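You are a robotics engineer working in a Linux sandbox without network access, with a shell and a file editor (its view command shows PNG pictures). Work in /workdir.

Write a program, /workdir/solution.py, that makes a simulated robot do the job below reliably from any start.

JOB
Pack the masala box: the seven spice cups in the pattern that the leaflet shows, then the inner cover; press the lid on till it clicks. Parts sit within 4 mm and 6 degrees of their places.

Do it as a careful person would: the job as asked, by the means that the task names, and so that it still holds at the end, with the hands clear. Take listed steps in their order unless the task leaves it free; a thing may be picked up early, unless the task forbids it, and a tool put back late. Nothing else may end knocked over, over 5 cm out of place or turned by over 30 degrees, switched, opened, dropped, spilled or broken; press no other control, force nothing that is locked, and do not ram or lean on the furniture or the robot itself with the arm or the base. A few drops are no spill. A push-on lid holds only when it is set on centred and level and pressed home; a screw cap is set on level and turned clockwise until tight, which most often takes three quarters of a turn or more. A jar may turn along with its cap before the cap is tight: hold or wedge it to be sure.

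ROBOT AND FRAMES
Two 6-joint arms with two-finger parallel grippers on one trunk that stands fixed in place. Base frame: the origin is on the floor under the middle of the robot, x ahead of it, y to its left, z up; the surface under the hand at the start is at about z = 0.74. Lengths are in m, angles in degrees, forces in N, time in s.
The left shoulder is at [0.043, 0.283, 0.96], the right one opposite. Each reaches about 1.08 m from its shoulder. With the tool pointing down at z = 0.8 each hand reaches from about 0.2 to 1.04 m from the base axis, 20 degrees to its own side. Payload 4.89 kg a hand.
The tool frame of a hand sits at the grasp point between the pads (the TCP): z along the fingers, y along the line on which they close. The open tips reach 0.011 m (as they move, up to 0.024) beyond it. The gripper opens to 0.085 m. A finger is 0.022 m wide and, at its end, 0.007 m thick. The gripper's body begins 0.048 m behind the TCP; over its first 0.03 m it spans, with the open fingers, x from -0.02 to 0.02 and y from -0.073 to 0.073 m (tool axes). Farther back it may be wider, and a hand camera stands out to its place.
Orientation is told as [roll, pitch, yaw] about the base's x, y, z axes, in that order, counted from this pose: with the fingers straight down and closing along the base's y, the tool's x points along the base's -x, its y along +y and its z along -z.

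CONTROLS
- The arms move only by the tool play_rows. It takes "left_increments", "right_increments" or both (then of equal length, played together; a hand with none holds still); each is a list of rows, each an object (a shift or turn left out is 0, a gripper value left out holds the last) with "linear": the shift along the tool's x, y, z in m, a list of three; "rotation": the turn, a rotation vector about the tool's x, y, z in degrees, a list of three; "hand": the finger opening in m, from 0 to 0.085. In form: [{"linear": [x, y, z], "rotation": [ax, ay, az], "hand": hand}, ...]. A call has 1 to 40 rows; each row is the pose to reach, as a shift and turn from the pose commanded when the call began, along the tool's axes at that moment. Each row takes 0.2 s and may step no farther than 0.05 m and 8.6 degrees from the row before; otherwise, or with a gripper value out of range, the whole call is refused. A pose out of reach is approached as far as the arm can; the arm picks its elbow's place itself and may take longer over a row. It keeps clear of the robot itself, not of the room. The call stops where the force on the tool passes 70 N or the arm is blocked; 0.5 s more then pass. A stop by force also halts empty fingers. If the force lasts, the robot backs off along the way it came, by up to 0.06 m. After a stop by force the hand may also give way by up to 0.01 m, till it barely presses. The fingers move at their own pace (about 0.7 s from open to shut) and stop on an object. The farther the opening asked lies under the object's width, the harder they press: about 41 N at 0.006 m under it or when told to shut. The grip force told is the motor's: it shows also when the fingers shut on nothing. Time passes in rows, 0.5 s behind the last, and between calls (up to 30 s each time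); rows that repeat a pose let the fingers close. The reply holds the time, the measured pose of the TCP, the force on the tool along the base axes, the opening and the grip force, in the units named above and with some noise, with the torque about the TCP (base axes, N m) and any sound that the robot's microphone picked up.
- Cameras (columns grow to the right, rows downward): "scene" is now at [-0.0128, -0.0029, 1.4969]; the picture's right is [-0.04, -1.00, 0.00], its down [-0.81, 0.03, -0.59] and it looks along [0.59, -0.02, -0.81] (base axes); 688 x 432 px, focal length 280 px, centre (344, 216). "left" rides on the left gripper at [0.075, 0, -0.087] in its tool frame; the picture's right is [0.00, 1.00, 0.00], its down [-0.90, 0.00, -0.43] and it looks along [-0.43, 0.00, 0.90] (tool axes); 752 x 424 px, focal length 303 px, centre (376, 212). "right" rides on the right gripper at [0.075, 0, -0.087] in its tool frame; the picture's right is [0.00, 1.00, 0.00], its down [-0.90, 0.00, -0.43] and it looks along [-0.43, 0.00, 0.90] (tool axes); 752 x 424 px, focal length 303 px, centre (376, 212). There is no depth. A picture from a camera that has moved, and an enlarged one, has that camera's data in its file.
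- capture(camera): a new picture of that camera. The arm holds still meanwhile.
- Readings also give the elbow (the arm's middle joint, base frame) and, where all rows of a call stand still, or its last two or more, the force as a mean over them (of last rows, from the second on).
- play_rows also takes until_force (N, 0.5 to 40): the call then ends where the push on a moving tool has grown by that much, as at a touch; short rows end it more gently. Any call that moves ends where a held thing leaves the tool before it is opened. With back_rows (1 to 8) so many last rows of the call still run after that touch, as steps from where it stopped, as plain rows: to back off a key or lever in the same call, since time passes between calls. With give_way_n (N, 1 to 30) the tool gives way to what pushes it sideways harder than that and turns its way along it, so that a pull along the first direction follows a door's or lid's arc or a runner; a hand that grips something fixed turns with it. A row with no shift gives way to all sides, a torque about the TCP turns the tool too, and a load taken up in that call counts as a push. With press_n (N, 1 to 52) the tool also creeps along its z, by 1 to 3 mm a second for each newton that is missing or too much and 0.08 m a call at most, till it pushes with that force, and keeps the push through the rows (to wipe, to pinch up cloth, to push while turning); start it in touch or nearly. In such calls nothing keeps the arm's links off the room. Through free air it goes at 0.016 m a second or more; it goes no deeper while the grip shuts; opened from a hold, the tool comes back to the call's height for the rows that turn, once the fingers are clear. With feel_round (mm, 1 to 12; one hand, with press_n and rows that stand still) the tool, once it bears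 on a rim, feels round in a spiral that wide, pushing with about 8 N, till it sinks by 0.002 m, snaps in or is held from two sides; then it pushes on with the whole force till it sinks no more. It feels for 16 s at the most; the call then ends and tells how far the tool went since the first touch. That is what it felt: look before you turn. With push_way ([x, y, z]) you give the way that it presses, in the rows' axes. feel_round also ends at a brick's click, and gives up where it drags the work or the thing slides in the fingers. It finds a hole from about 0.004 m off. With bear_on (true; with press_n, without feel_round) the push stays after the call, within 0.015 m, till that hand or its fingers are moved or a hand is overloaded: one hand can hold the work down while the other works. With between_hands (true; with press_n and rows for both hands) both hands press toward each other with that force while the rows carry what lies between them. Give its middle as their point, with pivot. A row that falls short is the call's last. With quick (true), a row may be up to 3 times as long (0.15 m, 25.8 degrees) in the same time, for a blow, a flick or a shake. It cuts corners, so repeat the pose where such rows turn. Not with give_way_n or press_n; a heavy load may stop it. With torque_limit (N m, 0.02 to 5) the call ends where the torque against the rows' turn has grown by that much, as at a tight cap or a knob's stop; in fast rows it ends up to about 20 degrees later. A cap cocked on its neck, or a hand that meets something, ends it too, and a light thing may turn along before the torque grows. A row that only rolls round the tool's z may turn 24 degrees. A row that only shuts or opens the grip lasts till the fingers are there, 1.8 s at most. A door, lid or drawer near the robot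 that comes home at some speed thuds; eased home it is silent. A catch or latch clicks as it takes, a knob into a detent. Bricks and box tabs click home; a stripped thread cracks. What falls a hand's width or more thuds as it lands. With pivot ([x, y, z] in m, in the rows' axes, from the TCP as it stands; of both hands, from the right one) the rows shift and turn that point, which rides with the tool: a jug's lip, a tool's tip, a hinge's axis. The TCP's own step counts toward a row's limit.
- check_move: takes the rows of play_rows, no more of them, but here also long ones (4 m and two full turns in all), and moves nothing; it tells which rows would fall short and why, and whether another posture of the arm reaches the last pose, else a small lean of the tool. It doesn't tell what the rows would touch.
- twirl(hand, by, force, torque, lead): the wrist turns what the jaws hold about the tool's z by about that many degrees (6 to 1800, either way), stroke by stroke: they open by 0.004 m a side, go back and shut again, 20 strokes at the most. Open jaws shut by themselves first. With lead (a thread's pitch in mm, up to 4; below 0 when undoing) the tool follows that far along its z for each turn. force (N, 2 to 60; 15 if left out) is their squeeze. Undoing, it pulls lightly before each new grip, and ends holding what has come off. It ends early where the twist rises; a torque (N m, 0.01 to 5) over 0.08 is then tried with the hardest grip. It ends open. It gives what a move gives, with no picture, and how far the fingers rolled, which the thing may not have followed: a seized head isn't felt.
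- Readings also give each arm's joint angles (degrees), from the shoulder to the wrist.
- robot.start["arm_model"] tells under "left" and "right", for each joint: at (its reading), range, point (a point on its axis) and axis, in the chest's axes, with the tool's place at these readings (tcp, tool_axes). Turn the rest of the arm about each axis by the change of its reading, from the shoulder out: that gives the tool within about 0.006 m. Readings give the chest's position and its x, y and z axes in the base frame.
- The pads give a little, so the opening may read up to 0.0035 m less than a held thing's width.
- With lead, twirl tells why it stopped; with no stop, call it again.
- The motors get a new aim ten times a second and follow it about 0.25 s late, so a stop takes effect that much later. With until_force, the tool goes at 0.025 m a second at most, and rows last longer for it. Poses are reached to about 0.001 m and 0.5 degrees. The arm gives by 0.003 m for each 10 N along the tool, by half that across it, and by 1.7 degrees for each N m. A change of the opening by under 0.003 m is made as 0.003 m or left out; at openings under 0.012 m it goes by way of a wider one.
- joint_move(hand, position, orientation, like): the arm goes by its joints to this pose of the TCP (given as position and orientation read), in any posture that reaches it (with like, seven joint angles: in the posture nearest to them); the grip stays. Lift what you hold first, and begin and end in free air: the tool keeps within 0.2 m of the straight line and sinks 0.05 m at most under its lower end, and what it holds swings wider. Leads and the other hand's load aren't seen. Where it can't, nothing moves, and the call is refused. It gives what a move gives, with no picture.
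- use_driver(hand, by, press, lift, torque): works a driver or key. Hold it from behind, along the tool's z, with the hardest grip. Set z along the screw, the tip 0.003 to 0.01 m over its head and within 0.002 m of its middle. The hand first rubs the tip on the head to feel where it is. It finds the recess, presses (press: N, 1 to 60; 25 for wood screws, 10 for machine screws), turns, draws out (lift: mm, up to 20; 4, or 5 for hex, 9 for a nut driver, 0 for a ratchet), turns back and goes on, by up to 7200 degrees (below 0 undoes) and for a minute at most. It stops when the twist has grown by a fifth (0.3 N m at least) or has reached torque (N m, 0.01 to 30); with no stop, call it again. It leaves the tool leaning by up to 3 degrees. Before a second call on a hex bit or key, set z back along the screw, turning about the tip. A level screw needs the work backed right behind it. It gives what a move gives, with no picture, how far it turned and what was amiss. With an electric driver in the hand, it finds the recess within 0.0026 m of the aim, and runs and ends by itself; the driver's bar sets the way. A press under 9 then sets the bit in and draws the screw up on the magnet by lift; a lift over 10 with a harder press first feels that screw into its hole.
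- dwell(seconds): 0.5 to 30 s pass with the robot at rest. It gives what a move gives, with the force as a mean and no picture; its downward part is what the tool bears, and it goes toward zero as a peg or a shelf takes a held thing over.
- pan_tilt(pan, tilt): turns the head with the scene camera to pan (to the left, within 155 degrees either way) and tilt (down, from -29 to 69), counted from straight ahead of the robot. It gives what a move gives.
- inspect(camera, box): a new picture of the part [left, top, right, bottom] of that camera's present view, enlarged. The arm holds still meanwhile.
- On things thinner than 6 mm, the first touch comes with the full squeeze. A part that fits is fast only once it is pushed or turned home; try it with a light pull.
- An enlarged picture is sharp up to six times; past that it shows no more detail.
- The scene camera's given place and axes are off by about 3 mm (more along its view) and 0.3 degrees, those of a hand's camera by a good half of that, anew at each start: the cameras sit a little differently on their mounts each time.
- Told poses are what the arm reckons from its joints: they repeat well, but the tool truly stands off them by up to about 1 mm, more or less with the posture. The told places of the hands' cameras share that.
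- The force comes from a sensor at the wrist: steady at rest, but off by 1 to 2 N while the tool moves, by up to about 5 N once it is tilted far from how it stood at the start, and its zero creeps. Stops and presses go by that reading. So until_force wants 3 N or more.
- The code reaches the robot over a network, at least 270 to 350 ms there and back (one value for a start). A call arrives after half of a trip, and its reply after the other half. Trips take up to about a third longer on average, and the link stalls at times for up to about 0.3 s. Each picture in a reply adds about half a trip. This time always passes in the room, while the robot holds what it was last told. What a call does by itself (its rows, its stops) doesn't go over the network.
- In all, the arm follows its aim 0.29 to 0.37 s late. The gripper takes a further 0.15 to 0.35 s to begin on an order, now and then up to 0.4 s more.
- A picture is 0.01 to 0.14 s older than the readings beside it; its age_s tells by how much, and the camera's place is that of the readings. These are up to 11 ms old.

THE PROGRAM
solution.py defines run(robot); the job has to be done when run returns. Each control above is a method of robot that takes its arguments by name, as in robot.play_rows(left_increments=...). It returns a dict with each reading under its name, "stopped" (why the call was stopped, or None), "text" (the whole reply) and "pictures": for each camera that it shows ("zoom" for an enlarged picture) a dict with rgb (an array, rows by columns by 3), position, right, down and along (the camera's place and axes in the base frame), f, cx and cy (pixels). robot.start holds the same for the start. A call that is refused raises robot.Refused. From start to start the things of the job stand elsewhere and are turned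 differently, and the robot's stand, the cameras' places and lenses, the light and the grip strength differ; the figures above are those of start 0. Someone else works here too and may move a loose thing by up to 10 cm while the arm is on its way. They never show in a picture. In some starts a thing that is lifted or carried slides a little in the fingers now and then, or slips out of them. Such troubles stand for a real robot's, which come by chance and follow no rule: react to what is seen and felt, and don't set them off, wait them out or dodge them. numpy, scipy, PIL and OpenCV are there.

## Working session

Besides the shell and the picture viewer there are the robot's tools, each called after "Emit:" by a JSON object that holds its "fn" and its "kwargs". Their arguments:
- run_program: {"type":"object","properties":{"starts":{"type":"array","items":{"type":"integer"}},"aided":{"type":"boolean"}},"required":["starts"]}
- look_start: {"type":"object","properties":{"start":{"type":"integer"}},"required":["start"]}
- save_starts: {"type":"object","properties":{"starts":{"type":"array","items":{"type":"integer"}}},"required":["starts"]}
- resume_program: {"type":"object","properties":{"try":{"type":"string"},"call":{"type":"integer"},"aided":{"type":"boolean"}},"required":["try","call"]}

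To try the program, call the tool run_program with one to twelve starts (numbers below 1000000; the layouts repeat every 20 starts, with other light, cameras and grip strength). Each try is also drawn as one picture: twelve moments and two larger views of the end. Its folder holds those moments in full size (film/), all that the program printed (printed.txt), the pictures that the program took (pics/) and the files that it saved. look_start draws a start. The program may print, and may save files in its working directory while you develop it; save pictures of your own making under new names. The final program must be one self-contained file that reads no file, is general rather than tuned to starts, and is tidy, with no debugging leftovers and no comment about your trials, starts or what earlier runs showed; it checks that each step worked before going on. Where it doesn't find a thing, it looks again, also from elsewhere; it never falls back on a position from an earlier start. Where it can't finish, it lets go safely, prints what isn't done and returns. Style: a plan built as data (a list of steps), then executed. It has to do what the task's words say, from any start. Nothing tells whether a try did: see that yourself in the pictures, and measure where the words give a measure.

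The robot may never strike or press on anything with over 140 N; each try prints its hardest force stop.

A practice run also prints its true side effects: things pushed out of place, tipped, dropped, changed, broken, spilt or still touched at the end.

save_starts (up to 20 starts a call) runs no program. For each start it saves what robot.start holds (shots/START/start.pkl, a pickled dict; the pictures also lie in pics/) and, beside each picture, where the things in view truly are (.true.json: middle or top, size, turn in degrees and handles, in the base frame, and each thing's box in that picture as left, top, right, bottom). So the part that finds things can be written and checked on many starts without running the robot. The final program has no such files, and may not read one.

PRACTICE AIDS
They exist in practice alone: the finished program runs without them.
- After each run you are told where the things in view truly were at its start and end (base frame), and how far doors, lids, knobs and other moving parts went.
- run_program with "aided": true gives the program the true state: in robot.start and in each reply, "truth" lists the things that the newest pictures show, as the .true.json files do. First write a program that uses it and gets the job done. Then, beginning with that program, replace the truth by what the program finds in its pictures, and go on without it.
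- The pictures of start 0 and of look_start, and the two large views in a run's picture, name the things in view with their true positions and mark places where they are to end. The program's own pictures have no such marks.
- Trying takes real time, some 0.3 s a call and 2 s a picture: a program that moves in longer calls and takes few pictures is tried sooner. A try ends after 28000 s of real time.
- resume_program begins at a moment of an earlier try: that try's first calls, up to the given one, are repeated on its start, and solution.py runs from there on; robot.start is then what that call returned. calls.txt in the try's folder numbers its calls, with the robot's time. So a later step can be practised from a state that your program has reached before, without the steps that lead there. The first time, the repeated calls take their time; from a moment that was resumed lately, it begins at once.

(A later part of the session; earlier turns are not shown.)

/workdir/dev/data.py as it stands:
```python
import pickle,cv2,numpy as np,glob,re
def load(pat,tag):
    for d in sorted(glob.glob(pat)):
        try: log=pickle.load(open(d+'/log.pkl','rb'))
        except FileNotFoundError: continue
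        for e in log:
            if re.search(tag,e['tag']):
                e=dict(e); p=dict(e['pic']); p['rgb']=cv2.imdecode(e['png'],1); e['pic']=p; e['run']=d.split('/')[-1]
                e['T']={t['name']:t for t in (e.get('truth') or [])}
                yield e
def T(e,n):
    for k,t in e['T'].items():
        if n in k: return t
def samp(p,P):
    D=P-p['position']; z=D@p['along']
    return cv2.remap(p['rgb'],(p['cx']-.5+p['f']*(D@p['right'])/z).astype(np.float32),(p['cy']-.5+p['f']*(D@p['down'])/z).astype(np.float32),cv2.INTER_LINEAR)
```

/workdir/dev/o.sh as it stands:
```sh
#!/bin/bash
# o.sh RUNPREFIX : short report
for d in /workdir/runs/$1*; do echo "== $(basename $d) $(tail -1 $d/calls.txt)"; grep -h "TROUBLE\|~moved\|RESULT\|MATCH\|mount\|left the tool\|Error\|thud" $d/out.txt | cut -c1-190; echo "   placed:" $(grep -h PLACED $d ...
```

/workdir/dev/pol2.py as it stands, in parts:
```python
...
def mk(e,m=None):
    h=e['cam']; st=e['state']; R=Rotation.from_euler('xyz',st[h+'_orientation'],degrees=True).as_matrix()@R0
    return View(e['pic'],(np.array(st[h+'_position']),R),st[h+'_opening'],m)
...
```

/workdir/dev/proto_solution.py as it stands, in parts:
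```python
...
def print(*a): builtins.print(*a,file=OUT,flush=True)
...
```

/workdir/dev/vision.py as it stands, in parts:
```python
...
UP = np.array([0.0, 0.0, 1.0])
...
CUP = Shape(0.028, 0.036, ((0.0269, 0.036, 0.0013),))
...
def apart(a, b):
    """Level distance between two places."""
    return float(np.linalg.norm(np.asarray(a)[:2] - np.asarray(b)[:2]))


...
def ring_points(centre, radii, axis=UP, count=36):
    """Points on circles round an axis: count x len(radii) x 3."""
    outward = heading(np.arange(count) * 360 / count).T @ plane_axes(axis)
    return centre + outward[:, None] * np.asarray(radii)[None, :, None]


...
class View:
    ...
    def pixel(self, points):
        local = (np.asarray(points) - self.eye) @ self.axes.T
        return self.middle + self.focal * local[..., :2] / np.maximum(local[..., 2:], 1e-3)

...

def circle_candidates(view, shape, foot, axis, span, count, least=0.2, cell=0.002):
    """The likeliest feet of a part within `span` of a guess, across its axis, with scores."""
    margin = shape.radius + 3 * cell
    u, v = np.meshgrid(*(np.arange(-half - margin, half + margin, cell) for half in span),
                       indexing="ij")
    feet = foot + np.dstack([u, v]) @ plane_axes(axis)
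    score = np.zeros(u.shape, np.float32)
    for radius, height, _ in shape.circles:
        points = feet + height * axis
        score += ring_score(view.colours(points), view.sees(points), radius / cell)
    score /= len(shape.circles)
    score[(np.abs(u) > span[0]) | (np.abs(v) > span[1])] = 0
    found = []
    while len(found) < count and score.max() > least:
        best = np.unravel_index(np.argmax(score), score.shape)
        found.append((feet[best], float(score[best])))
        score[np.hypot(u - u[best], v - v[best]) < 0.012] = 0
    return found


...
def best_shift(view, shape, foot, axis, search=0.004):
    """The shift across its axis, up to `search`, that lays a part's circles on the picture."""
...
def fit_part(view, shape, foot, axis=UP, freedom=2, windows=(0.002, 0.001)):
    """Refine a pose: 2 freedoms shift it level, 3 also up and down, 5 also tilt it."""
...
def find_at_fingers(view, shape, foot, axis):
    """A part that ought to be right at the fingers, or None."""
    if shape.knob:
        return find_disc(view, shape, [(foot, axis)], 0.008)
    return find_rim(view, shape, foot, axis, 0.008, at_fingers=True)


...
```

```bash
cd /workdir && head -75 runs/023_start14/out.txt | cut -c1-220
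```

```text
STEP #0 0s read the leaflet
STEP #5 7.6s find the parts
   MATCH [5 4 6 1 3 0 2] margin 0.85 2 0
STEP #11 11.8s gauge the left hand
      see #13 box sup 0.99 at [0.6749, -0.0276, 0.7439] tilt 0.0 err [-3.1  0.4  4.4] true tilt 0 0.1s
   ~moved round masala box [0.678, -0.028, 0.764] [0.761, -0.004, 0.764] -88.0 -88.0 0
   #15 28.0s creep<gauge [0.6755, -0.0277, 0.8128] [0.0, 0.1, -0.4] F [0.5, 0.4, 1.1] M [-0.04, 0.07, 0.02] 0.0219 ['stopped in row 13 (left hand): the force on the tool changed by as muc']
      see #18 box sup 0.99 at [0.7601, -0.0027, 0.7439] tilt 0.0 err [-0.9  1.3  4.4] true tilt 0 0.1s
      see #20 box sup 0.86 at [0.7591, -0.0065, 0.7437] tilt 0.0 err [-1.9 -2.5  4.2] true tilt 0 0.1s
TROUBLE gauge the left hand the looks at the box do not agree
   mount [0. 0. 0.] 0.74
STEP #20 39.7s make safe
STEP #20 39.7s gauge the left hand
      see #22 box sup 0.98 at [0.7583, -0.0041, 0.744] tilt 0.0 err [-2.7 -0.1  4.5] true tilt 0 0.1s
   #24 54.2s creep<gauge [0.7588, -0.004, 0.7678] [0.0, -0.1, -0.3] F [-0.1, 0.8, 1.0] M [-0.07, -0.06, 0.02] 0.0224 ['stopped in row 36 (left hand): the force on the tool changed by as muc']
      see #27 box sup 0.89 at [0.7605, -0.0024, 0.7439] tilt 0.0 err [-0.5  1.6  4.4] true tilt 0 0.1s
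      see #29 box sup 0.92 at [0.7591, -0.0068, 0.7439] tilt 0.0 err [-1.9 -2.8  4.4] true tilt 0 0.1s
   mount [-2.6 -0.8  3.9] 0.74
STEP #29 66.8s gauge the right hand
      see #32 box sup 0.95 at [0.7598, -0.0063, 0.738] tilt 0.0 err [-1.2 -2.3 -1.5] true tilt 0 0.1s
   #34 87.1s creep<gauge [0.7599, -0.0065, 0.7679] [0.0, 0.0, 0.1] F [-0.4, 0.3, 1.2] M [-0.05, -0.05, 0.01] 0.0219 ['stopped in row 32 (right hand): the force on the tool changed by as mu']
      see #37 box sup 0.78 at [0.7593, -0.0043, 0.7386] tilt 0.0 err [-1.7 -0.3 -0.9] true tilt 0 0.1s
      see #39 box sup 0.87 at [0.762, -0.0072, 0.7391] tilt 0.0 err [ 1.  -3.2 -0.4] true tilt 0 0.1s
   mount [-1.7  1.5 -1.6] 0.7401
STEP #39 99.6s set cup no. 1 in its place
      see #41 cup sup 0.92 at [0.7498, -0.4278, 0.7401] tilt 0.0 err [-0.2 -0.8  0.1] true tilt 0 0.1s
      see #43 cup held sup 0.65 at [0.7435, -0.4316, 0.7352] tilt 0.0 err [-6.5 -4.6 -4.8] true tilt 0 0.1s
TROUBLE set cup no. 1 in its place the cup no. 1 has been moved
STEP #43 106.8s make safe
STEP #44 109.3s set cup no. 1 in its place
      see #46 cup sup 0.87 at [0.7503, -0.4277, 0.7401] tilt 0.0 err [ 0.3 -0.7  0.1] true tilt 0 0.1s
      see #48 cup held sup 0.67 at [0.744, -0.431, 0.7347] tilt 0.0 err [-6.  -4.  -5.3] true tilt 0 0.1s
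TROUBLE set cup no. 1 in its place the cup no. 1 has been moved
STEP #48 113.1s make safe
STEP #49 115.5s set cup no. 1 in its place
      see #51 cup sup 0.87 at [0.7501, -0.4278, 0.7401] tilt 0.0 err [ 0.1 -0.8  0.1] true tilt 0 0.1s
      see #53 cup held sup 0.53 at [0.7437, -0.432, 0.7353] tilt 0.0 err [-6.3 -5.  -4.7] true tilt 0 0.1s
TROUBLE set cup no. 1 in its place the cup no. 1 has been moved
STEP #53 119.3s make safe
STEP #54 121.8s set cup no. 1 in its place
      see #56 cup sup 0.94 at [0.75, -0.4276, 0.7401] tilt 0.0 err [ 0.  -0.6  0.1] true tilt 0 0.1s
      see #58 cup held sup 0.66 at [0.7437, -0.4311, 0.7347] tilt 0.0 err [-6.3 -4.1 -5.3] true tilt 0 0.1s
TROUBLE set cup no. 1 in its place the cup no. 1 has been moved
STEP #58 125.5s make safe
STEP #59 127.9s set cup no. 1 in its place
      see #61 cup sup 0.88 at [0.7499, -0.4276, 0.7401] tilt 0.0 err [-0.1 -0.6  0.1] true tilt 0 0.1s
      see #63 cup held sup 0.69 at [0.7431, -0.4302, 0.7355] tilt 0.0 err [-6.9 -3.2 -4.5] true tilt 0 0.1s
TROUBLE set cup no. 1 in its place the cup no. 1 has been moved
STEP #63 131.6s make safe
STEP #64 134.1s set cup no. 1 in its place
      see #66 cup sup 0.86 at [0.7501, -0.4276, 0.7401] tilt 0.0 err [ 0.1 -0.6  0.1] true tilt 0 0.1s
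      see #68 cup held sup 0.93 at [0.7506, -0.4278, 0.7394] tilt 0.0 err [ 0.6 -0.8 -0.6] true tilt 0 0.1s
   #69 141.3s creep<pick<pack [0.7501, -0.4276, 0.7946] [0.3, 0.0, 0.0] F [-0.2, 0.1, 0.9] M [-0.02, -0.02, 0.01] 0.0219 []
      see #72 cup held sup 0.95 at [0.7514, -0.4281, 0.8037] tilt 0.2 err [ 1.4 -0.1 -1.3] true tilt 1 0.0s
      see #74 cup held sup 0.89 at [0.791, -0.0591, 0.8039] tilt 0.2 err [ 1.1 -2.1 -1.1] true tilt 1 0.0s
      see #74 box sup 0.85 at [0.7617, -0.0056, 0.7395] tilt 0.0 err [ 0.7 -1.6 -0. ] true tilt 0 0.1s
      see #76 cup held sup 0.86 at [0.7909, -0.0579, 0.8036] tilt 0.2 err [ 1.  -1.8 -1.4] true tilt 1 0.0s
      see #76 box sup 0.84 at [0.7616, -0.0053, 0.7394] tilt 0.0 err [ 0.6 -1.3 -0.1] true tilt 0 0.1s
   #77 159.7s creep<set_in<pack [0.7904, -0.0556, 0.7994] [-0.2, 0.1, -59.9] F [-0.5, 0.4, -0.7] M [-0.07, -0.07, 0.0] 0.0405 []
      see #80 box sup 0.87 at [0.7615, -0.0052, 0.7395] tilt 0.0 err [ 0.5 -1.2  0. ] true tilt 0 0.1s
      see #80 cup sup 0.88 at [0.7901, -0.0563, 0.7441] tilt 0.0 err [ 0.1 -0.3  0.1] true tilt 0 0.1s
   PLACED [-0.4 -0.8  0.6] coriander seed cup
STEP #80 163.2s set cup no. 2 in its place
      see #83 cup sup 1.00 at [0.4421, 0.2126, 0.74] tilt 0.0 err [ 0.1 -0.4  0. ] true tilt 0 0.1s
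      see #85 cup held sup 1.00 at [0.4422, 0.2124, 0.7398] tilt 0.0 err [ 0.2 -0.6 -0.2] true tilt 0 0.0s
   #86 178.4s creep<pick<pack [0.4424, 0.2126, 0.7938] [-0.3, 0.1, -0.1] F [0.3, 0.4, 0.3] M [-0.03, 0.05, 0.01] 0.0219 []
   ~moved FORCED SLIP cup no. 2 at [0.4424, 0.2126, 0.852] box [0.761, -0.005] lies [0.441, 0.214, 0.758] 0
      see #89 cup held NONE 0.0s
TROUBLE set cup no. 2 in its place the cup no. 2 is not in the fingers as it should be
STEP #89 184.1s make safe
   #92 195.1s creep<put_back<make_safe [0.4423, 0.2125, 0.7986] [0.2, 0.1, -0.1] F [-0.3, 0.4, 1.2] M [-0.05, -0.04, 0.01] 0.0392 ['stopped in row 33 (left hand): the force on the tool changed by as muc']
STEP #94 198.8s set cup no. 2 in its place
      see #96 cup sup 1.00 at [0.4414, 0.2176, 0.74] tilt 0.0 err [ 0.4 -0.4  0. ] true tilt 0 0.1s
      see #98 cup held sup 0.98 at [0.4419, 0.2175, 0.7397] tilt 0.0 err [ 0.9 -0.5 -0.3] true tilt 0 0.0s
   #99 206.6s creep<pick<pack [0.4408, 0.2182, 0.7945] [0.2, -0.3, -0.1] F [0.0, 0.3, 0.4] M [-0.04, 0.01, 0.01] 0.0224 []
```

```bash
cd /workdir && dev/o.sh 023; head -30 runs/023_start2/out.txt | cut -c1-200
```

```text
== 023_start11 192 356.6 s play_rows
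   MATCH [6 3 4 1 5 0 2] margin 0.92 2 0
   mount [ 1.6  0.6 -2.3] 0.7404
   mount [-0.1 -1.  -2.1] 0.7411
   ~moved FORCED SLIP cup no. 2 at [0.5632, 0.2321, 0.8584] box [0.68, -0.003] lies [0.572, 0.244, 0.758] 0
TROUBLE set cup no. 2 in its place the cup no. 2 is not in the fingers as it should be
   ~moved FORCED SLIP cup no. 4 at [0.6501, 0.047, 0.8595] box [0.679, -0.003] lies [0.666, 0.053, 0.77] 84
TROUBLE set cup no. 4 in its place the cup no. 4 is not in the fingers as it should be
TROUBLE set cup no. 4 in its place the cup no. 4 is not where it was
TROUBLE set cup no. 4 in its place the cup no. 4 is not where it was
TROUBLE set cup no. 4 in its place the cup no. 4 is not where it was
TROUBLE set cup no. 4 in its place the cup no. 4 is not where it was
TROUBLE set cup no. 4 in its place the cup no. 4 is not where it was
TROUBLE set cup no. 4 in its place the cup no. 4 is not where it was
TROUBLE set cup no. 4 in its place the cup no. 4 is not where it was
RESULT chil 206.1/0 cori 1.3/0 cumi 2.0/0 card 3.2/0 salt 16.7/84 must 283.4/0 turm 140.9/0 whit 239.6/0 dome 267.5/0 [0.74, 0.786]
   placed: [ 0.4 -0.9 -0. ] [-0.9 -1.1 0.4] [ 0. -0.3 -0.1]
== 023_start14 263 569.0 s play_rows
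   MATCH [5 4 6 1 3 0 2] margin 0.85 2 0
   ~moved round masala box [0.678, -0.028, 0.764] [0.761, -0.004, 0.764] -88.0 -88.0 0
TROUBLE gauge the left hand the looks at the box do not agree
   mount [0. 0. 0.] 0.74
   mount [-2.6 -0.8  3.9] 0.74
   mount [-1.7  1.5 -1.6] 0.7401
TROUBLE set cup no. 1 in its place the cup no. 1 has been moved
TROUBLE set cup no. 1 in its place the cup no. 1 has been moved
TROUBLE set cup no. 1 in its place the cup no. 1 has been moved
TROUBLE set cup no. 1 in its place the cup no. 1 has been moved
TROUBLE set cup no. 1 in its place the cup no. 1 has been moved
   ~moved FORCED SLIP cup no. 2 at [0.4424, 0.2126, 0.852] box [0.761, -0.005] lies [0.441, 0.214, 0.758] 0
TROUBLE set cup no. 2 in its place the cup no. 2 is not in the fingers as it should be
   ~moved FORCED SLIP cup no. 4 at [0.6832, 0.3895, 0.8519] box [0.761, -0.005] lies [0.683, 0.39, 0.758] 0
TROUBLE set cup no. 4 in its place the cup no. 4 is not in the fingers as it should be
   ~moved FORCED SLIP cup no. 6 at [0.5109, 0.0144, 0.8578] box [0.761, -0.004] lies [0.511, 0.014, 0.758] 0
TROUBLE set cup no. 6 in its place the cup no. 6 is not in the fingers as it should be
   MATCH [0 1 2 3 4 5 6] margin 0.83 2 0
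RESULT chil 1.4/0 cori 1.8/0 cumi 2.8/0 card 1.0/0 salt 1.2/0 must 0.2/0 turm 1.4/0 whit 1.4/0 dome 0.0/0 [0.78, 0.826]
   placed: [-0.4 -0.8 0.6] [-0.2 -1.3 -1. ] [-0.5 0.5 0.5] [-0.1 -1. -0.2] [-0.7 0.1 0.7] [ 0.7 -0.6 0.2] [ 1.1 -0.4 0.6]
== 023_start2 334 602.8 s play_rows
   MATCH [6 3 4 0 5 1 2] margin 0.87 2 0
   ~moved round masala box [0.65, -0.093, 0.764] [0.696, -0.173, 0.764] -80.0 -79.0 0
TROUBLE gauge the left hand the looks at the box do not agree
   mount [0. 0. 0.] 0.74
   mount [-1.6  0.5 -0.4] 0.7402
   mount [-1.2 -1.3  1.2] 0.7408
   ~moved FORCED SLIP cup no. 2 at [0.6662, -0.2227, 0.8578] box [0.696, -0.172] lies [0.659, -0.215, 0.762] 0
TROUBLE set cup no. 2 in its place the cup no. 2 is not in the fingers as it should be
TROUBLE set cup no. 2 in its place the cup no. 2 is not where it was
   ~moved FORCED SLIP cup no. 4 at [0.6103, 0.3346, 0.8523] box [0.696, -0.172] lies [0.614, 0.334, 0.758] 0
TROUBLE set cup no. 4 in its place the cup no. 4 is not in the fingers as it should be
   ~moved FORCED SLIP cup no. 6 at [0.6935, -0.1773, 0.8591] box [0.696, -0.172] lies [0.667, -0.223, 0.762] 0
TROUBLE set cup no. 6 in its place the right hand did not get where it was sent
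TROUBLE set cup no. 6 in its place the cup no. 6 is not where it was
TROUBLE set cup no. 6 in its place the cup no. 6 is not where it was
TROUBLE set cup no. 6 in its place the cup no. 6 is not where it was
TROUBLE set cup no. 6 in its place the cup no. 6 is not where it was
TROUBLE set cup no. 6 in its place the cup no. 6 is not where it was
TROUBLE set cup no. 6 in its place the cup no. 6 is not where it was
TROUBLE set cup no. 6 in its place the cup no. 6 is not where it was
RESULT chil 243.4/180 cori 1.0/0 cumi 0.2/0 card 1.4/0 salt 1.3/0 must 1.3/0 turm 348.3/0 whit 193.9/0 dome 342.1/0 [0.74, 0.786]
   placed: [-0.9 0.6 -0.1] [-0.4 1. -0.9] [0.7 1. 0. ] [ 0.2 -0.1 -1.5] [0.5 0.6 0.1]
== 023_start5 373 606.4 s play_rows
   MATCH [6 4 5 2 3 1 0] margin 0.85 2 0
   mount [-1.2 -1.9 -0. ] 0.74
   mount [ 0.5 -1.9 -2.4] 0.74
   ~moved FORCED SLIP cup no. 2 at [0.6714, -0.1456, 0.8581] box [0.701, -0.095] lies [0.669, -0.141, 0.762] 0
TROUBLE set cup no. 2 in its place the cup no. 2 is not in the fingers as it should be
TROUBLE set cup no. 2 in its place the cup no. 2 is not where it was
   ~moved cardamom cup [0.771, -0.547, 0.758] [0.859, -0.579, 0.758] 107.0 99.0 0
TROUBLE set cup no. 3 in its place the cup no. 3 has been moved
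   ~moved FORCED SLIP cup no. 4 at [0.6429, 0.0254, 0.8574] box [0.701, -0.094] lies [0.566, 0.093, 0.758] 0
TROUBLE set cup no. 4 in its place the left hand did not get where it was sent
TROUBLE set cup no. 4 in its place the cup no. 4 is not where it was
   ~moved FORCED SLIP cup no. 6 at [0.7259, -0.1135, 0.8594] box [0.701, -0.094] lies [0.731, -0.145, 0.762] 0
TROUBLE set cup no. 6 in its place the right hand did not get where it was sent
TROUBLE set cup no. 6 in its place the cup no. 6 is not where it was
TROUBLE set cup no. 6 in its place not found: spice cup
TROUBLE set cup no. 6 in its place not found: spice cup
TROUBLE set cup no. 6 in its place not found: spice cup
TROUBLE set cup no. 6 in its place not found: spice cup
TROUBLE set cup no. 6 in its place not found: spice cup
TROUBLE set cup no. 6 in its place not found: spice cup
RESULT chil 99.0/21 cori 0.8/0 cumi 2.0/0 card 1.4/0 salt 0.2/0 must 0.2/0 turm 273.7/0 whit 249.9/0 dome 255.0/0 [0.74, 0.786]
   placed: [ 0.2 -0.7 0. ] [-0.6 0.1 0.5] [-0. -0.5 -0.1] [ 0.3 -0.5 0.1] [ 0.3 -0.2 -0. ]
STEP #0 0s read the leaflet
STEP #5 7.2s find the parts
   MATCH [6 3 4 0 5 1 2] margin 0.87 2 0
STEP #11 11.5s gauge the left hand
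      see #13 box sup 0.99 at [0.6482, -0.0937, 0.7399] tilt 0.0 err [-1.8 -0.7  0.4] true tilt 0 0.1s
   ~moved round masala box [0.65, -0.093, 0.764] [0.696, -0.173, 0.764] -80.0 -79.0 0
   #15 27.6s creep<gauge [0.6484, -0.0938, 0.8129] [0.0, 0.1, 0.1] F [-0.2, -0.3, 1.2] M [0.03, -0.03, 0.02] 0.022 ['stopped in row 10 (left hand): the force on the tool changed by as muc']
      see #18 box sup 0.92 at [0.6946, -0.1709, 0.7409] tilt 0.0 err [-1.4  2.1  1.4] true tilt 0 0.1s
      see #20 box sup 0.84 at [0.6957, -0.1745, 0.74] tilt 0.0 err [-0.3 -1.5  0.5] true tilt 0 0.1s
TROUBLE gauge the left hand the looks at the box do not agree
   mount [0. 0. 0.] 0.74
STEP #20 39.3s make safe
STEP #20 39.3s gauge the left hand
      see #22 box sup 0.95 at [0.6946, -0.1734, 0.7399] tilt 0.0 err [-1.4 -0.4  0.4] true tilt 0 0.1s
   #24 53.5s creep<gauge [0.6945, -0.1735, 0.768] [-0.1, 0.0, 0.1] F [0.1, 0.0, 0.8] M [0.02, 0.0, 0.0] 0.022 ['stopped in row 33 (left hand): the force on the tool changed by as muc']
      see #27 box sup 0.90 at [0.695, -0.1719, 0.7398] tilt 0.0 err [-1.   1.1  0.3] true tilt 0 0.2s
      see #29 box sup 0.89 at [0.6959, -0.1746, 0.7397] tilt 0.0 err [-0.1 -1.6  0.2] true tilt 0 0.1s
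   mount [-1.6  0.5 -0.4] 0.7402
STEP #29 65.9s gauge the right hand
      see #32 box sup 0.92 at [0.6949, -0.1707, 0.7419] tilt 0.0 err [-1.1  2.3  2.4] true tilt 0 0.1s
   #34 86.2s creep<gauge [0.6949, -0.171, 0.7686] [0.0, 0.0, -0.3] F [0.4, -0.2, 1.6] M [0.04, 0.08, 0.0] 0.0224 ['stopped in row 33 (right hand): the force on the tool changed by as mu']
      see #37 box sup 0.91 at [0.6966, -0.1702, 0.7418] tilt 0.0 err [0.6 2.8 2.3] true tilt 0 0.1s
      see #39 box sup 0.85 at [0.6943, -0.1723, 0.7421] tilt 0.0 err [-1.7  0.7  2.6] true tilt 0 0.1s
   mount [-1.2 -1.3  1.2] 0.7408
STEP #39 98.5s set cup no. 1 in its place
      see #41 cup sup 0.95 at [0.5197, -0.5373, 0.7408] tilt 0.0 err [-0.3  0.7  0.8] true tilt 0 0.1s
      see #43 cup held sup 1.00 at [0.5198, -0.5376, 0.7403] tilt 0.0 err [-0.2  0.4  0.3] true tilt 0 0.0s
   #44 108.8s creep<pick<pack [0.5197, -0.537, 0.7955] [0.1, -0.1, 0.1] F [0.7, 0.9, 0.6] M [-0.13, 0.09, 0.04] 0.0224 []
      see #47 cup held sup 1.00 at [0.5201, -0.5371, 0.8049] tilt 0.2 err [ 1.2  0.9 -0.1] true tilt 1 0.0s
      see #49 cup held sup 0.94 at [0.7236, -0.2239, 0.8037] tilt 0.4 err [-0.4  0.2 -0.3] true tilt 1 0.0s
```

```bash
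cd /workdir && cat dev/logm.py; ls dev; cat dev/t14.py
```

```text
import sys,pickle,cv2,numpy as np,re
log=pickle.load(open(sys.argv[1]+'/log.pkl','rb')); pat=sys.argv[2]; cols=int(sys.argv[3]) if len(sys.argv)>3 else 2
L=[]
for e in log:
    if re.search(pat,e['tag']):
        i=cv2.imdecode(e['png'],1)[:,:,::-1]; c=np.zeros((432,752,3),np.uint8); c[:i.shape[0],:i.shape[1]]=i; cv2.putText(c,e['tag']+' '+e['cam'],(3,16),0,0.6,(0,255,255),2); L.append(c)
L=L[:cols*4]
while len(L)%cols: L.append(np.zeros_like(L[0]))
m=np.vstack([np.hstack(L[i:i+cols]) for i in range(0,len(L),cols)])
if m.shape[1]>1510: m=cv2.resize(m,None,fx=1504/m.shape[1],fy=1504/m.shape[1],interpolation=cv2.INTER_AREA)
cv2.imwrite('view/a.png',m)
build.sh
data.py
e1.py
e2.py
hook_cup.py
hook_far.py
hook_slip.py
leaf.py
lib0.py
logm.py
main.py
main_015.py
mont.py
o.sh
pol.py
pol2.py
pol3.py
pol4.py
proto_solution.py
rect.py
spy.py
survey.py
t1.py
t10.py
t11.py
t12.py
t13.py
t14.py
t2.py
t3.py
t4.py
t5.py
t6.py
t7.py
t8.py
t9.py
v0.py
vision.py
vision_x.py
import sys; sys.path.insert(0,'dev')
from pol2 import *
import types
from multiprocessing import Pool
np.set_printoptions(precision=1,suppress=True,linewidth=200)
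m=types.ModuleType('vv'); sys.modules['vv']=m; exec(open('dev/vision.py').read().replace('return best if best.support > 0.7 else None','return best'),m.__dict__)
def work(d):
    rows=[]; E=list(load(d,r'^\d+ (visit<pack|pack<set_lid|visit<press|visit<pick)')); TT={}
    for e in E: TT.update(e['T'])
    for e in E[-7:]:
        v=mk(e,e['mounts'][e['cam']][0]); tab=e['mounts'][e['cam']][1]
        for sh,nm in ((COVER,'inner cover'),(LID,'domed')):
            t=T(e,nm)
            if t and apart(t['centre'],v.tool[0])<0.2: continue
            fit=m.find_disc(v,sh,[(np.append(v.tool[0][:2],tab+h),UP) for h in (0,0.04,0.049)],0.13)
            if t and apart(fit.foot,t['centre'])<0.006: continue
            rows.append((round(fit.support,2),nm,e['run'],e['tag'][:20],fit.foot*1e3,round(angle_between(fit.axis,UP))))
    return rows
if __name__=='__main__':
    R=sum(Pool(2).map(work,sorted(sum([glob.glob('runs/'+p) for p in sys.argv[1:]],[]))),[])
    print(len(R))
    for r in sorted(R,key=lambda r:-r[0])[:14]: print(*r)
```

```bash
cd /workdir && cat dev/pol2.py; cat dev/t13.py; cat > dev/t15.py <<'E'
import sys; sys.path.insert(0,'dev')
from pol2 import *
np.set_printoptions(precision=1,suppress=True,linewidth=200)
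for e in load('runs/023_start14',r'^(43|48|53|68) '):
    v=mk(e,e['mounts'][e['cam']][0]); f=e['finds'][0]; foot,axis=f['guesses'][0]
    t=T(e,'coriander'); tf=np.array(t['centre'])-[0,0,0.018]
    c=circle_candidates(v,CUP,foot,axis,(0.008,0.008),3)
    print(e['tag'],[( (p-tf)*1e3,round(s,2)) for p,s in c])
    for p,s in c:
        print('  shift',best_shift(v,CUP,p,axis)*1e3)
        for fr in (2,3):
            fit=fit_part(v,CUP,p,axis,fr); print('   ',fr,(fit.foot-tf)*1e3,round(fit.support,2))
    if e['tag'].startswith('43'):
        img=(v.image**2*255).astype(np.uint8)[:,:,::-1]; k=4
        img=cv2.resize(img,None,fx=k,fy=k,interpolation=cv2.INTER_CUBIC)
        fit=find_at_fingers(v,CUP,foot,axis)
        for ft,col in ((tf,(0,255,0)),(fit.foot,(0,0,255))):
            for q in v.pixel(ring_points(ft+0.036*UP,[0.0269],count=40))[:,0]: cv2.circle(img,tuple((q*k).astype(int)),2,col,-1)
        u=(v.pixel(tf+0.036*UP)*k).astype(int); cv2.imwrite('view/a.png',img[max(0,u[1]-400):u[1]+400,u[0]-500:u[0]+500])
E
python3 dev/t15.py
```

```text
import sys; sys.path.insert(0,'dev')
from data import *; from vision import *
R0=np.diag([-1.,1.,-1.])
def mk(e,m=None):
    h=e['cam']; st=e['state']; R=Rotation.from_euler('xyz',st[h+'_orientation'],degrees=True).as_matrix()@R0
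    return View(e['pic'],(np.array(st[h+'_position']),R),st[h+'_opening'],m)
if __name__=='__main__':
  L=[]
  for e in list(load('runs/012_start0','gauge'))[:8]+list(load('runs/008_start1[12]','calib'))[::4]:
    if e['cam']=='scene': continue
    v=mk(e); c=np.array([*T(e,'round masala')['centre'][:2],0.74]); f=fit_part(v,BOX,c,freedom=3)
    print(e['run'],e['tag'],e['cam'],np.round((f.foot-c)*1e3,1),round(f.support,2))
    P=ring_points(f.foot+0.049*UP,0.0888+np.arange(-0.005,0.005,0.0001),count=720).transpose(1,0,2)
    im=(v.colours(P)**2*255).astype(np.uint8); im[50,::12]=(0,255,255)
    mk_,_=circle_marks(v,BOX,f.foot,UP,0.001)
    for r in mk_:
        p=v.eye+r[:3]*(f.foot[2]+0.049-v.eye[2])/r[2]-f.foot; a=np.degrees(np.arctan2(p[1],p[0]))%360
        cv2.circle(im,(int(a*2),int(round((np.hypot(*p[:2])-0.0838)/0.0001))),1,(255,0,255),-1)
    L.append(np.pad(im,((0,4),(0,6),(0,0)),constant_values=255))
  cv2.imwrite('view/a.png',np.vstack([np.hstack(L[i:i+2]) for i in range(0,len(L)-1,2)])[:,:,::-1])
import sys; sys.path.insert(0,'dev')
from pol2 import *
import vision, re as _re, types, time
from multiprocessing import Pool
src=open('dev/vision.py').read()
def variant(div):
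    m=types.ModuleType('v'+str(div)); sys.modules[m.__name__]=m; exec(src.replace('f_scale=window / 8','f_scale=window / %s'%div),m.__dict__); return m
V={8:variant(8),4:variant(4),2:variant(2)}
W={'421':(4,2,1),'44221':(4,4,2,2,1),'64321':(6,4,3,2,1),'4443221':(4,4,4,3,2,2,1),'8643221':(8,6,4,3,2,2,1)}
def work(d):
    rows=[]; rng=np.random.default_rng(0)
    for e in load(d,r'^\d+ (visit|pack)'):
        for f in e.get('finds',[])[:2]:
            if f['shape']<2 or f['held']: continue
            sh=[CUP,BOX,COVER,LID][f['shape']]; t=T(e,['','','inner cover','domed'][f['shape']])
            if not t or t['foot_top_z'][1]<0.79: break
            v=mk(e,e['mounts'][e['cam']][0]); tab=e['mounts'][e['cam']][1]; c=np.array(t['centre'])
            # reference pose
            best=None
            for b in range(0,360,30) if t['tilt']>2 else [0]:
                a=leaning_axis(b,t['tilt']); g=fit_part(v,sh,c-a*sh.height/2,a,5,windows=(.004,.004,.002,.001))
                if best is None or g.support>best.support: best=g
            if best.support<0.72: break
            for k in range(3):
                a=unit(best.axis+np.append(heading(rng.uniform(0,360))*np.radians(rng.uniform(2,5)),0)); ft=best.foot+[0,0,rng.uniform(-.005,.005)]
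                C=circle_candidates(v,sh,ft,a,(.02,.02),1)
                if not C: continue
                for dv,m in V.items():
                    for wn,w in W.items():
                        t0=time.process_time(); g=m.fit_part(v,sh,C[0][0],a,5,windows=np.array(w)/1e3)
                        rows.append((dv,wn,f['shape'],g.support>0.7 and np.linalg.norm(g.foot-best.foot)<.002,g.support>0.7 and np.linalg.norm(g.foot-best.foot)>.002,g.support-best.support,time.process_time()-t0))
            break
    return rows
if __name__=='__main__':
    R=sum(Pool(2).map(work,sorted(sum([glob.glob('runs/'+p) for p in sys.argv[1:]],[]))),[])
    for dv in V:
        for wn in W:
            print(dv,wn.ljust(8),*[np.array([r[3:] for r in R if r[:3]==(dv,wn,s)],float).mean(0).round(2) for s in (2,3)],len(R)//15)
43 pick<pack [(array([-8.2, -2.8,  0.1]), 0.64), (array([1.8, 5.2, 0.1]), 0.38), (array([ 3.8, -6.8,  0.1]), 0.28)]
  shift [ 4.  -2.8  0. ]
    2 [-4.  -5.4  0.1] 0.47
    3 [-4.8 -5.4  1.8] 0.56
  shift [-0.4 -4.   0. ]
    2 [ 0.  -0.5  0.1] 0.84
    3 [ 2.3  0.6 -3.3] 0.7
  shift [-4.  4.  0.]
    2 [ 0.1 -0.7  0.1] 0.93
    3 [ 0.4 -0.8 -0.8] 0.91
48 pick<pack [(array([-7.7, -2.7,  0.1]), 0.69), (array([2.3, 5.3, 0.1]), 0.39), (array([ 4.3, -6.7,  0.1]), 0.31)]
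  shift [ 0.  -0.8  0. ]
    2 [-7.6 -3.7  0.1] 0.58
    3 [-6.  -4.2 -5.4] 0.67
  shift [-0.4 -4.   0. ]
    2 [ 0.6 -0.1  0.1] 0.61
    3 [ 2.5  0.5 -3.4] 0.73
  shift [-4.  4.  0.]
    2 [ 0.3 -0.7  0.1] 0.8
    3 [ 0.7 -0.8 -1. ] 0.84
53 pick<pack [(array([-7.9, -2.8,  0.1]), 0.64), (array([2.1, 5.2, 0.1]), 0.39), (array([ 4.1, -6.8,  0.1]), 0.25)]
  shift [ 2.8 -2.8  0. ]
    2 [-5.4 -5.7  0.1] 0.6
    3 [-5.3 -5.7 -0.2] 0.6
  shift [-0.4 -4.   0. ]
    2 [0.8 0.3 0.1] 0.51
    3 [ 2.3  0.7 -3. ] 0.72
  shift [-3.6  4.   0. ]
    2 [ 0.2 -0.7  0.1] 0.83
    3 [ 0.5 -0.8 -0.9] 0.87
68 pick<pack [(array([-7.9, -2.6,  0.1]), 0.65), (array([2.1, 5.4, 0.1]), 0.38), (array([ 4.1, -6.6,  0.1]), 0.29)]
  shift [ 0.8 -3.2  0. ]
    2 [-7.  -5.7  0.1] 0.5
    3 [-6.3 -5.8 -1.9] 0.57
  shift [-0.4 -4.   0. ]
    2 [ 0.2 -0.6  0.1] 0.85
    3 [ 2.4  0.7 -3. ] 0.66
  shift [-4.  4.  0.]
    2 [ 0.2 -0.7  0.1] 0.88
    3 [ 0.4 -0.7 -0.4] 0.9
```

View /workdir/view/a.png

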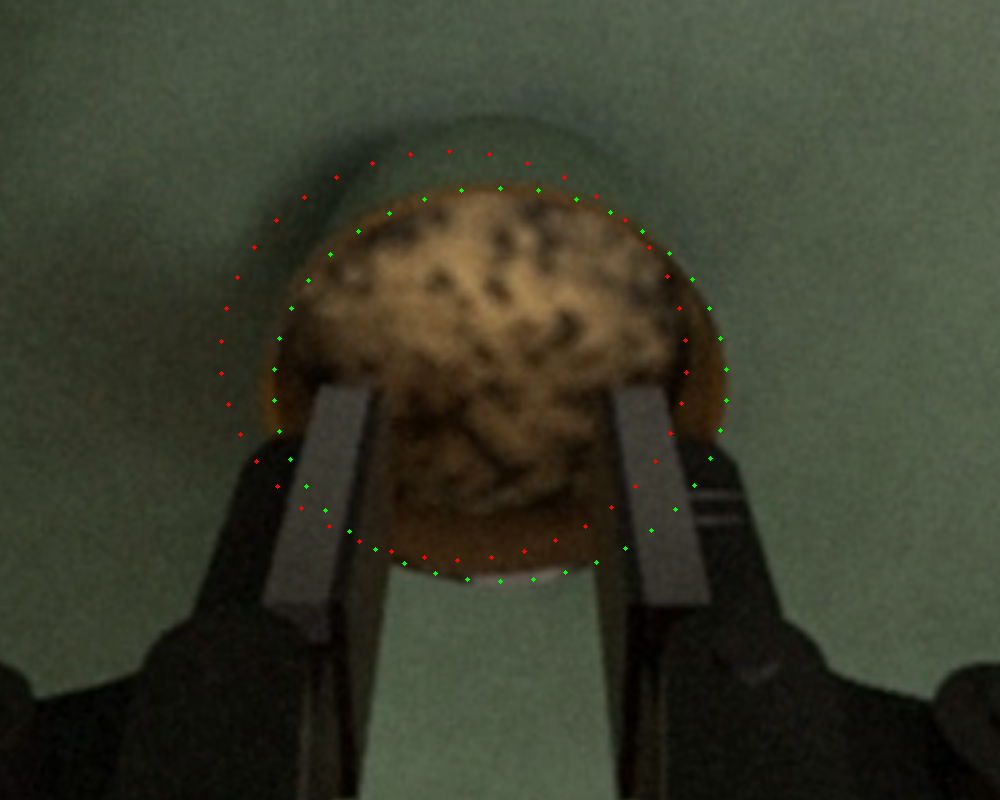

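```bash
cd /workdir && cat dev/data.py; ls runs | tr '\n' ' '; nproc
```

```text
import pickle,cv2,numpy as np,glob,re
def load(pat,tag):
    for d in sorted(glob.glob(pat)):
        try: log=pickle.load(open(d+'/log.pkl','rb'))
        except FileNotFoundError: continue
        for e in log:
            if re.search(tag,e['tag']):
                e=dict(e); p=dict(e['pic']); p['rgb']=cv2.imdecode(e['png'],1); e['pic']=p; e['run']=d.split('/')[-1]
                e['T']={t['name']:t for t in (e.get('truth') or [])}
                yield e
def T(e,n):
    for k,t in e['T'].items():
        if n in k: return t
def samp(p,P):
    D=P-p['position']; z=D@p['along']
    return cv2.remap(p['rgb'],(p['cx']-.5+p['f']*(D@p['right'])/z).astype(np.float32),(p['cy']-.5+p['f']*(D@p['down'])/z).astype(np.float32),cv2.INTER_LINEAR)
002_start1 003_start0 004_start0 005_start0 006_start0 007_start0 008_start10 008_start11 008_start12 008_start15 008_start16 008_start4 009_start0 010_start0 011_start0 012_start0 013_start0 014_start0 015_start0 015_start1 015_start10 015_start4 016_start10 016_start2 016_start3 016_start5 016_start6 016_start7 017_start11 017_start12 017_start13 017_start14 017_start15 017_start16 017_start17 017_start18 017_start19 017_start8 017_start9 018_start0 018_start1 018_start2 018_start3 018_start4 018_start5 019_start10 019_start15 019_start16 019_start19 019_start4 019_start5 020_start0 020_start1 020_start2 020_start3 020_start6 020_start7 021_start1 021_start10 021_start4 021_start9 022_start7 023_start11 023_start14 023_start2 023_start5 2
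```

```bash
cd /workdir && cat > dev/t16.py <<'E'
# collect all rim finds with the fits from several starts, so that selection rules can be compared
import sys; sys.path.insert(0,'dev')
from pol2 import *
import types, pickle
from multiprocessing import Pool
m=types.ModuleType('vv'); sys.modules['vv']=m
exec(open('dev/vision.py').read().replace('def circle_candidates(view, shape, foot, axis, span, count, least=0.2, cell=0.002)','def circle_candidates(view, shape, foot, axis, span, count, least=0.2, cell=0.002, nms=0.012)').replace('v - v[best]) < 0.012]','v - v[best]) < nms]'),m.__dict__)
def work(d):
    rows=[]
    for e in load(d,r'.'):
        if e['cam']=='scene' or not e['T']: continue
        v=None
        for f in e.get('finds',[]):
            if f['shape']>1: continue
            v=v or mk(e,e['mounts'][e['cam']][0])
            sh=[m.CUP,m.BOX][f['shape']]; foot,axis=f['guesses'][0]; span=f['span']; taken=f['taken']; held=f['held']
            ts=[t for n,t in e['T'].items() if ('cup' in n if sh is m.CUP else 'round masala' in n)]
            fr=3 if held or sh is m.BOX else 2
            out=[]
            for kind,C in (('c',m.circle_candidates(v,sh,foot,axis,(span,span),3+2*len(taken))),('g',m.circle_candidates(v,sh,foot,axis,(0.002,0.002),1,least=-1))):
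                C=[(p,s) for p,s in C if all(apart(p,o)>0.04 for o in taken)][:3]
                for p,s in C:
                    fit=m.fit_part(v,sh,p,axis,fr)
                    s2=m.circle_candidates(v,sh,fit.foot,axis,(0.002,0.002),1,least=-1)
                    err=min([(np.linalg.norm(fit.foot+axis*sh.height/2-t['centre']),apart(fit.foot,t['centre']),t['tilt']) for t in ts] or [(9,9,0)])
                    out.append((kind,s,fit.support,s2[0][1] if s2 else 0,fit.foot-foot,err))
            near=min([(np.linalg.norm(foot+axis*sh.height/2-t['centre']),t['tilt']) for t in ts] or [(9,0)])
            rows.append(dict(run=e['run'],tag=e['tag'],shape=f['shape'],held=held,span=span,out=out,near=near))
    return rows
if __name__=='__main__':
    R=sum(Pool(2).map(work,sorted(sum([glob.glob('runs/'+p) for p in sys.argv[1:]],[])),1),[])
    pickle.dump(R,open('view/t16.pkl','wb')); print(len(R))
E
export OMP_NUM_THREADS=1 OPENBLAS_NUM_THREADS=1; time python3 dev/t16.py '016*' '017*' '019*' '020*' '021*' '023*'
```

```text
2776
real	3m25.404s
user	6m31.344s
sys	0m4.082s
```

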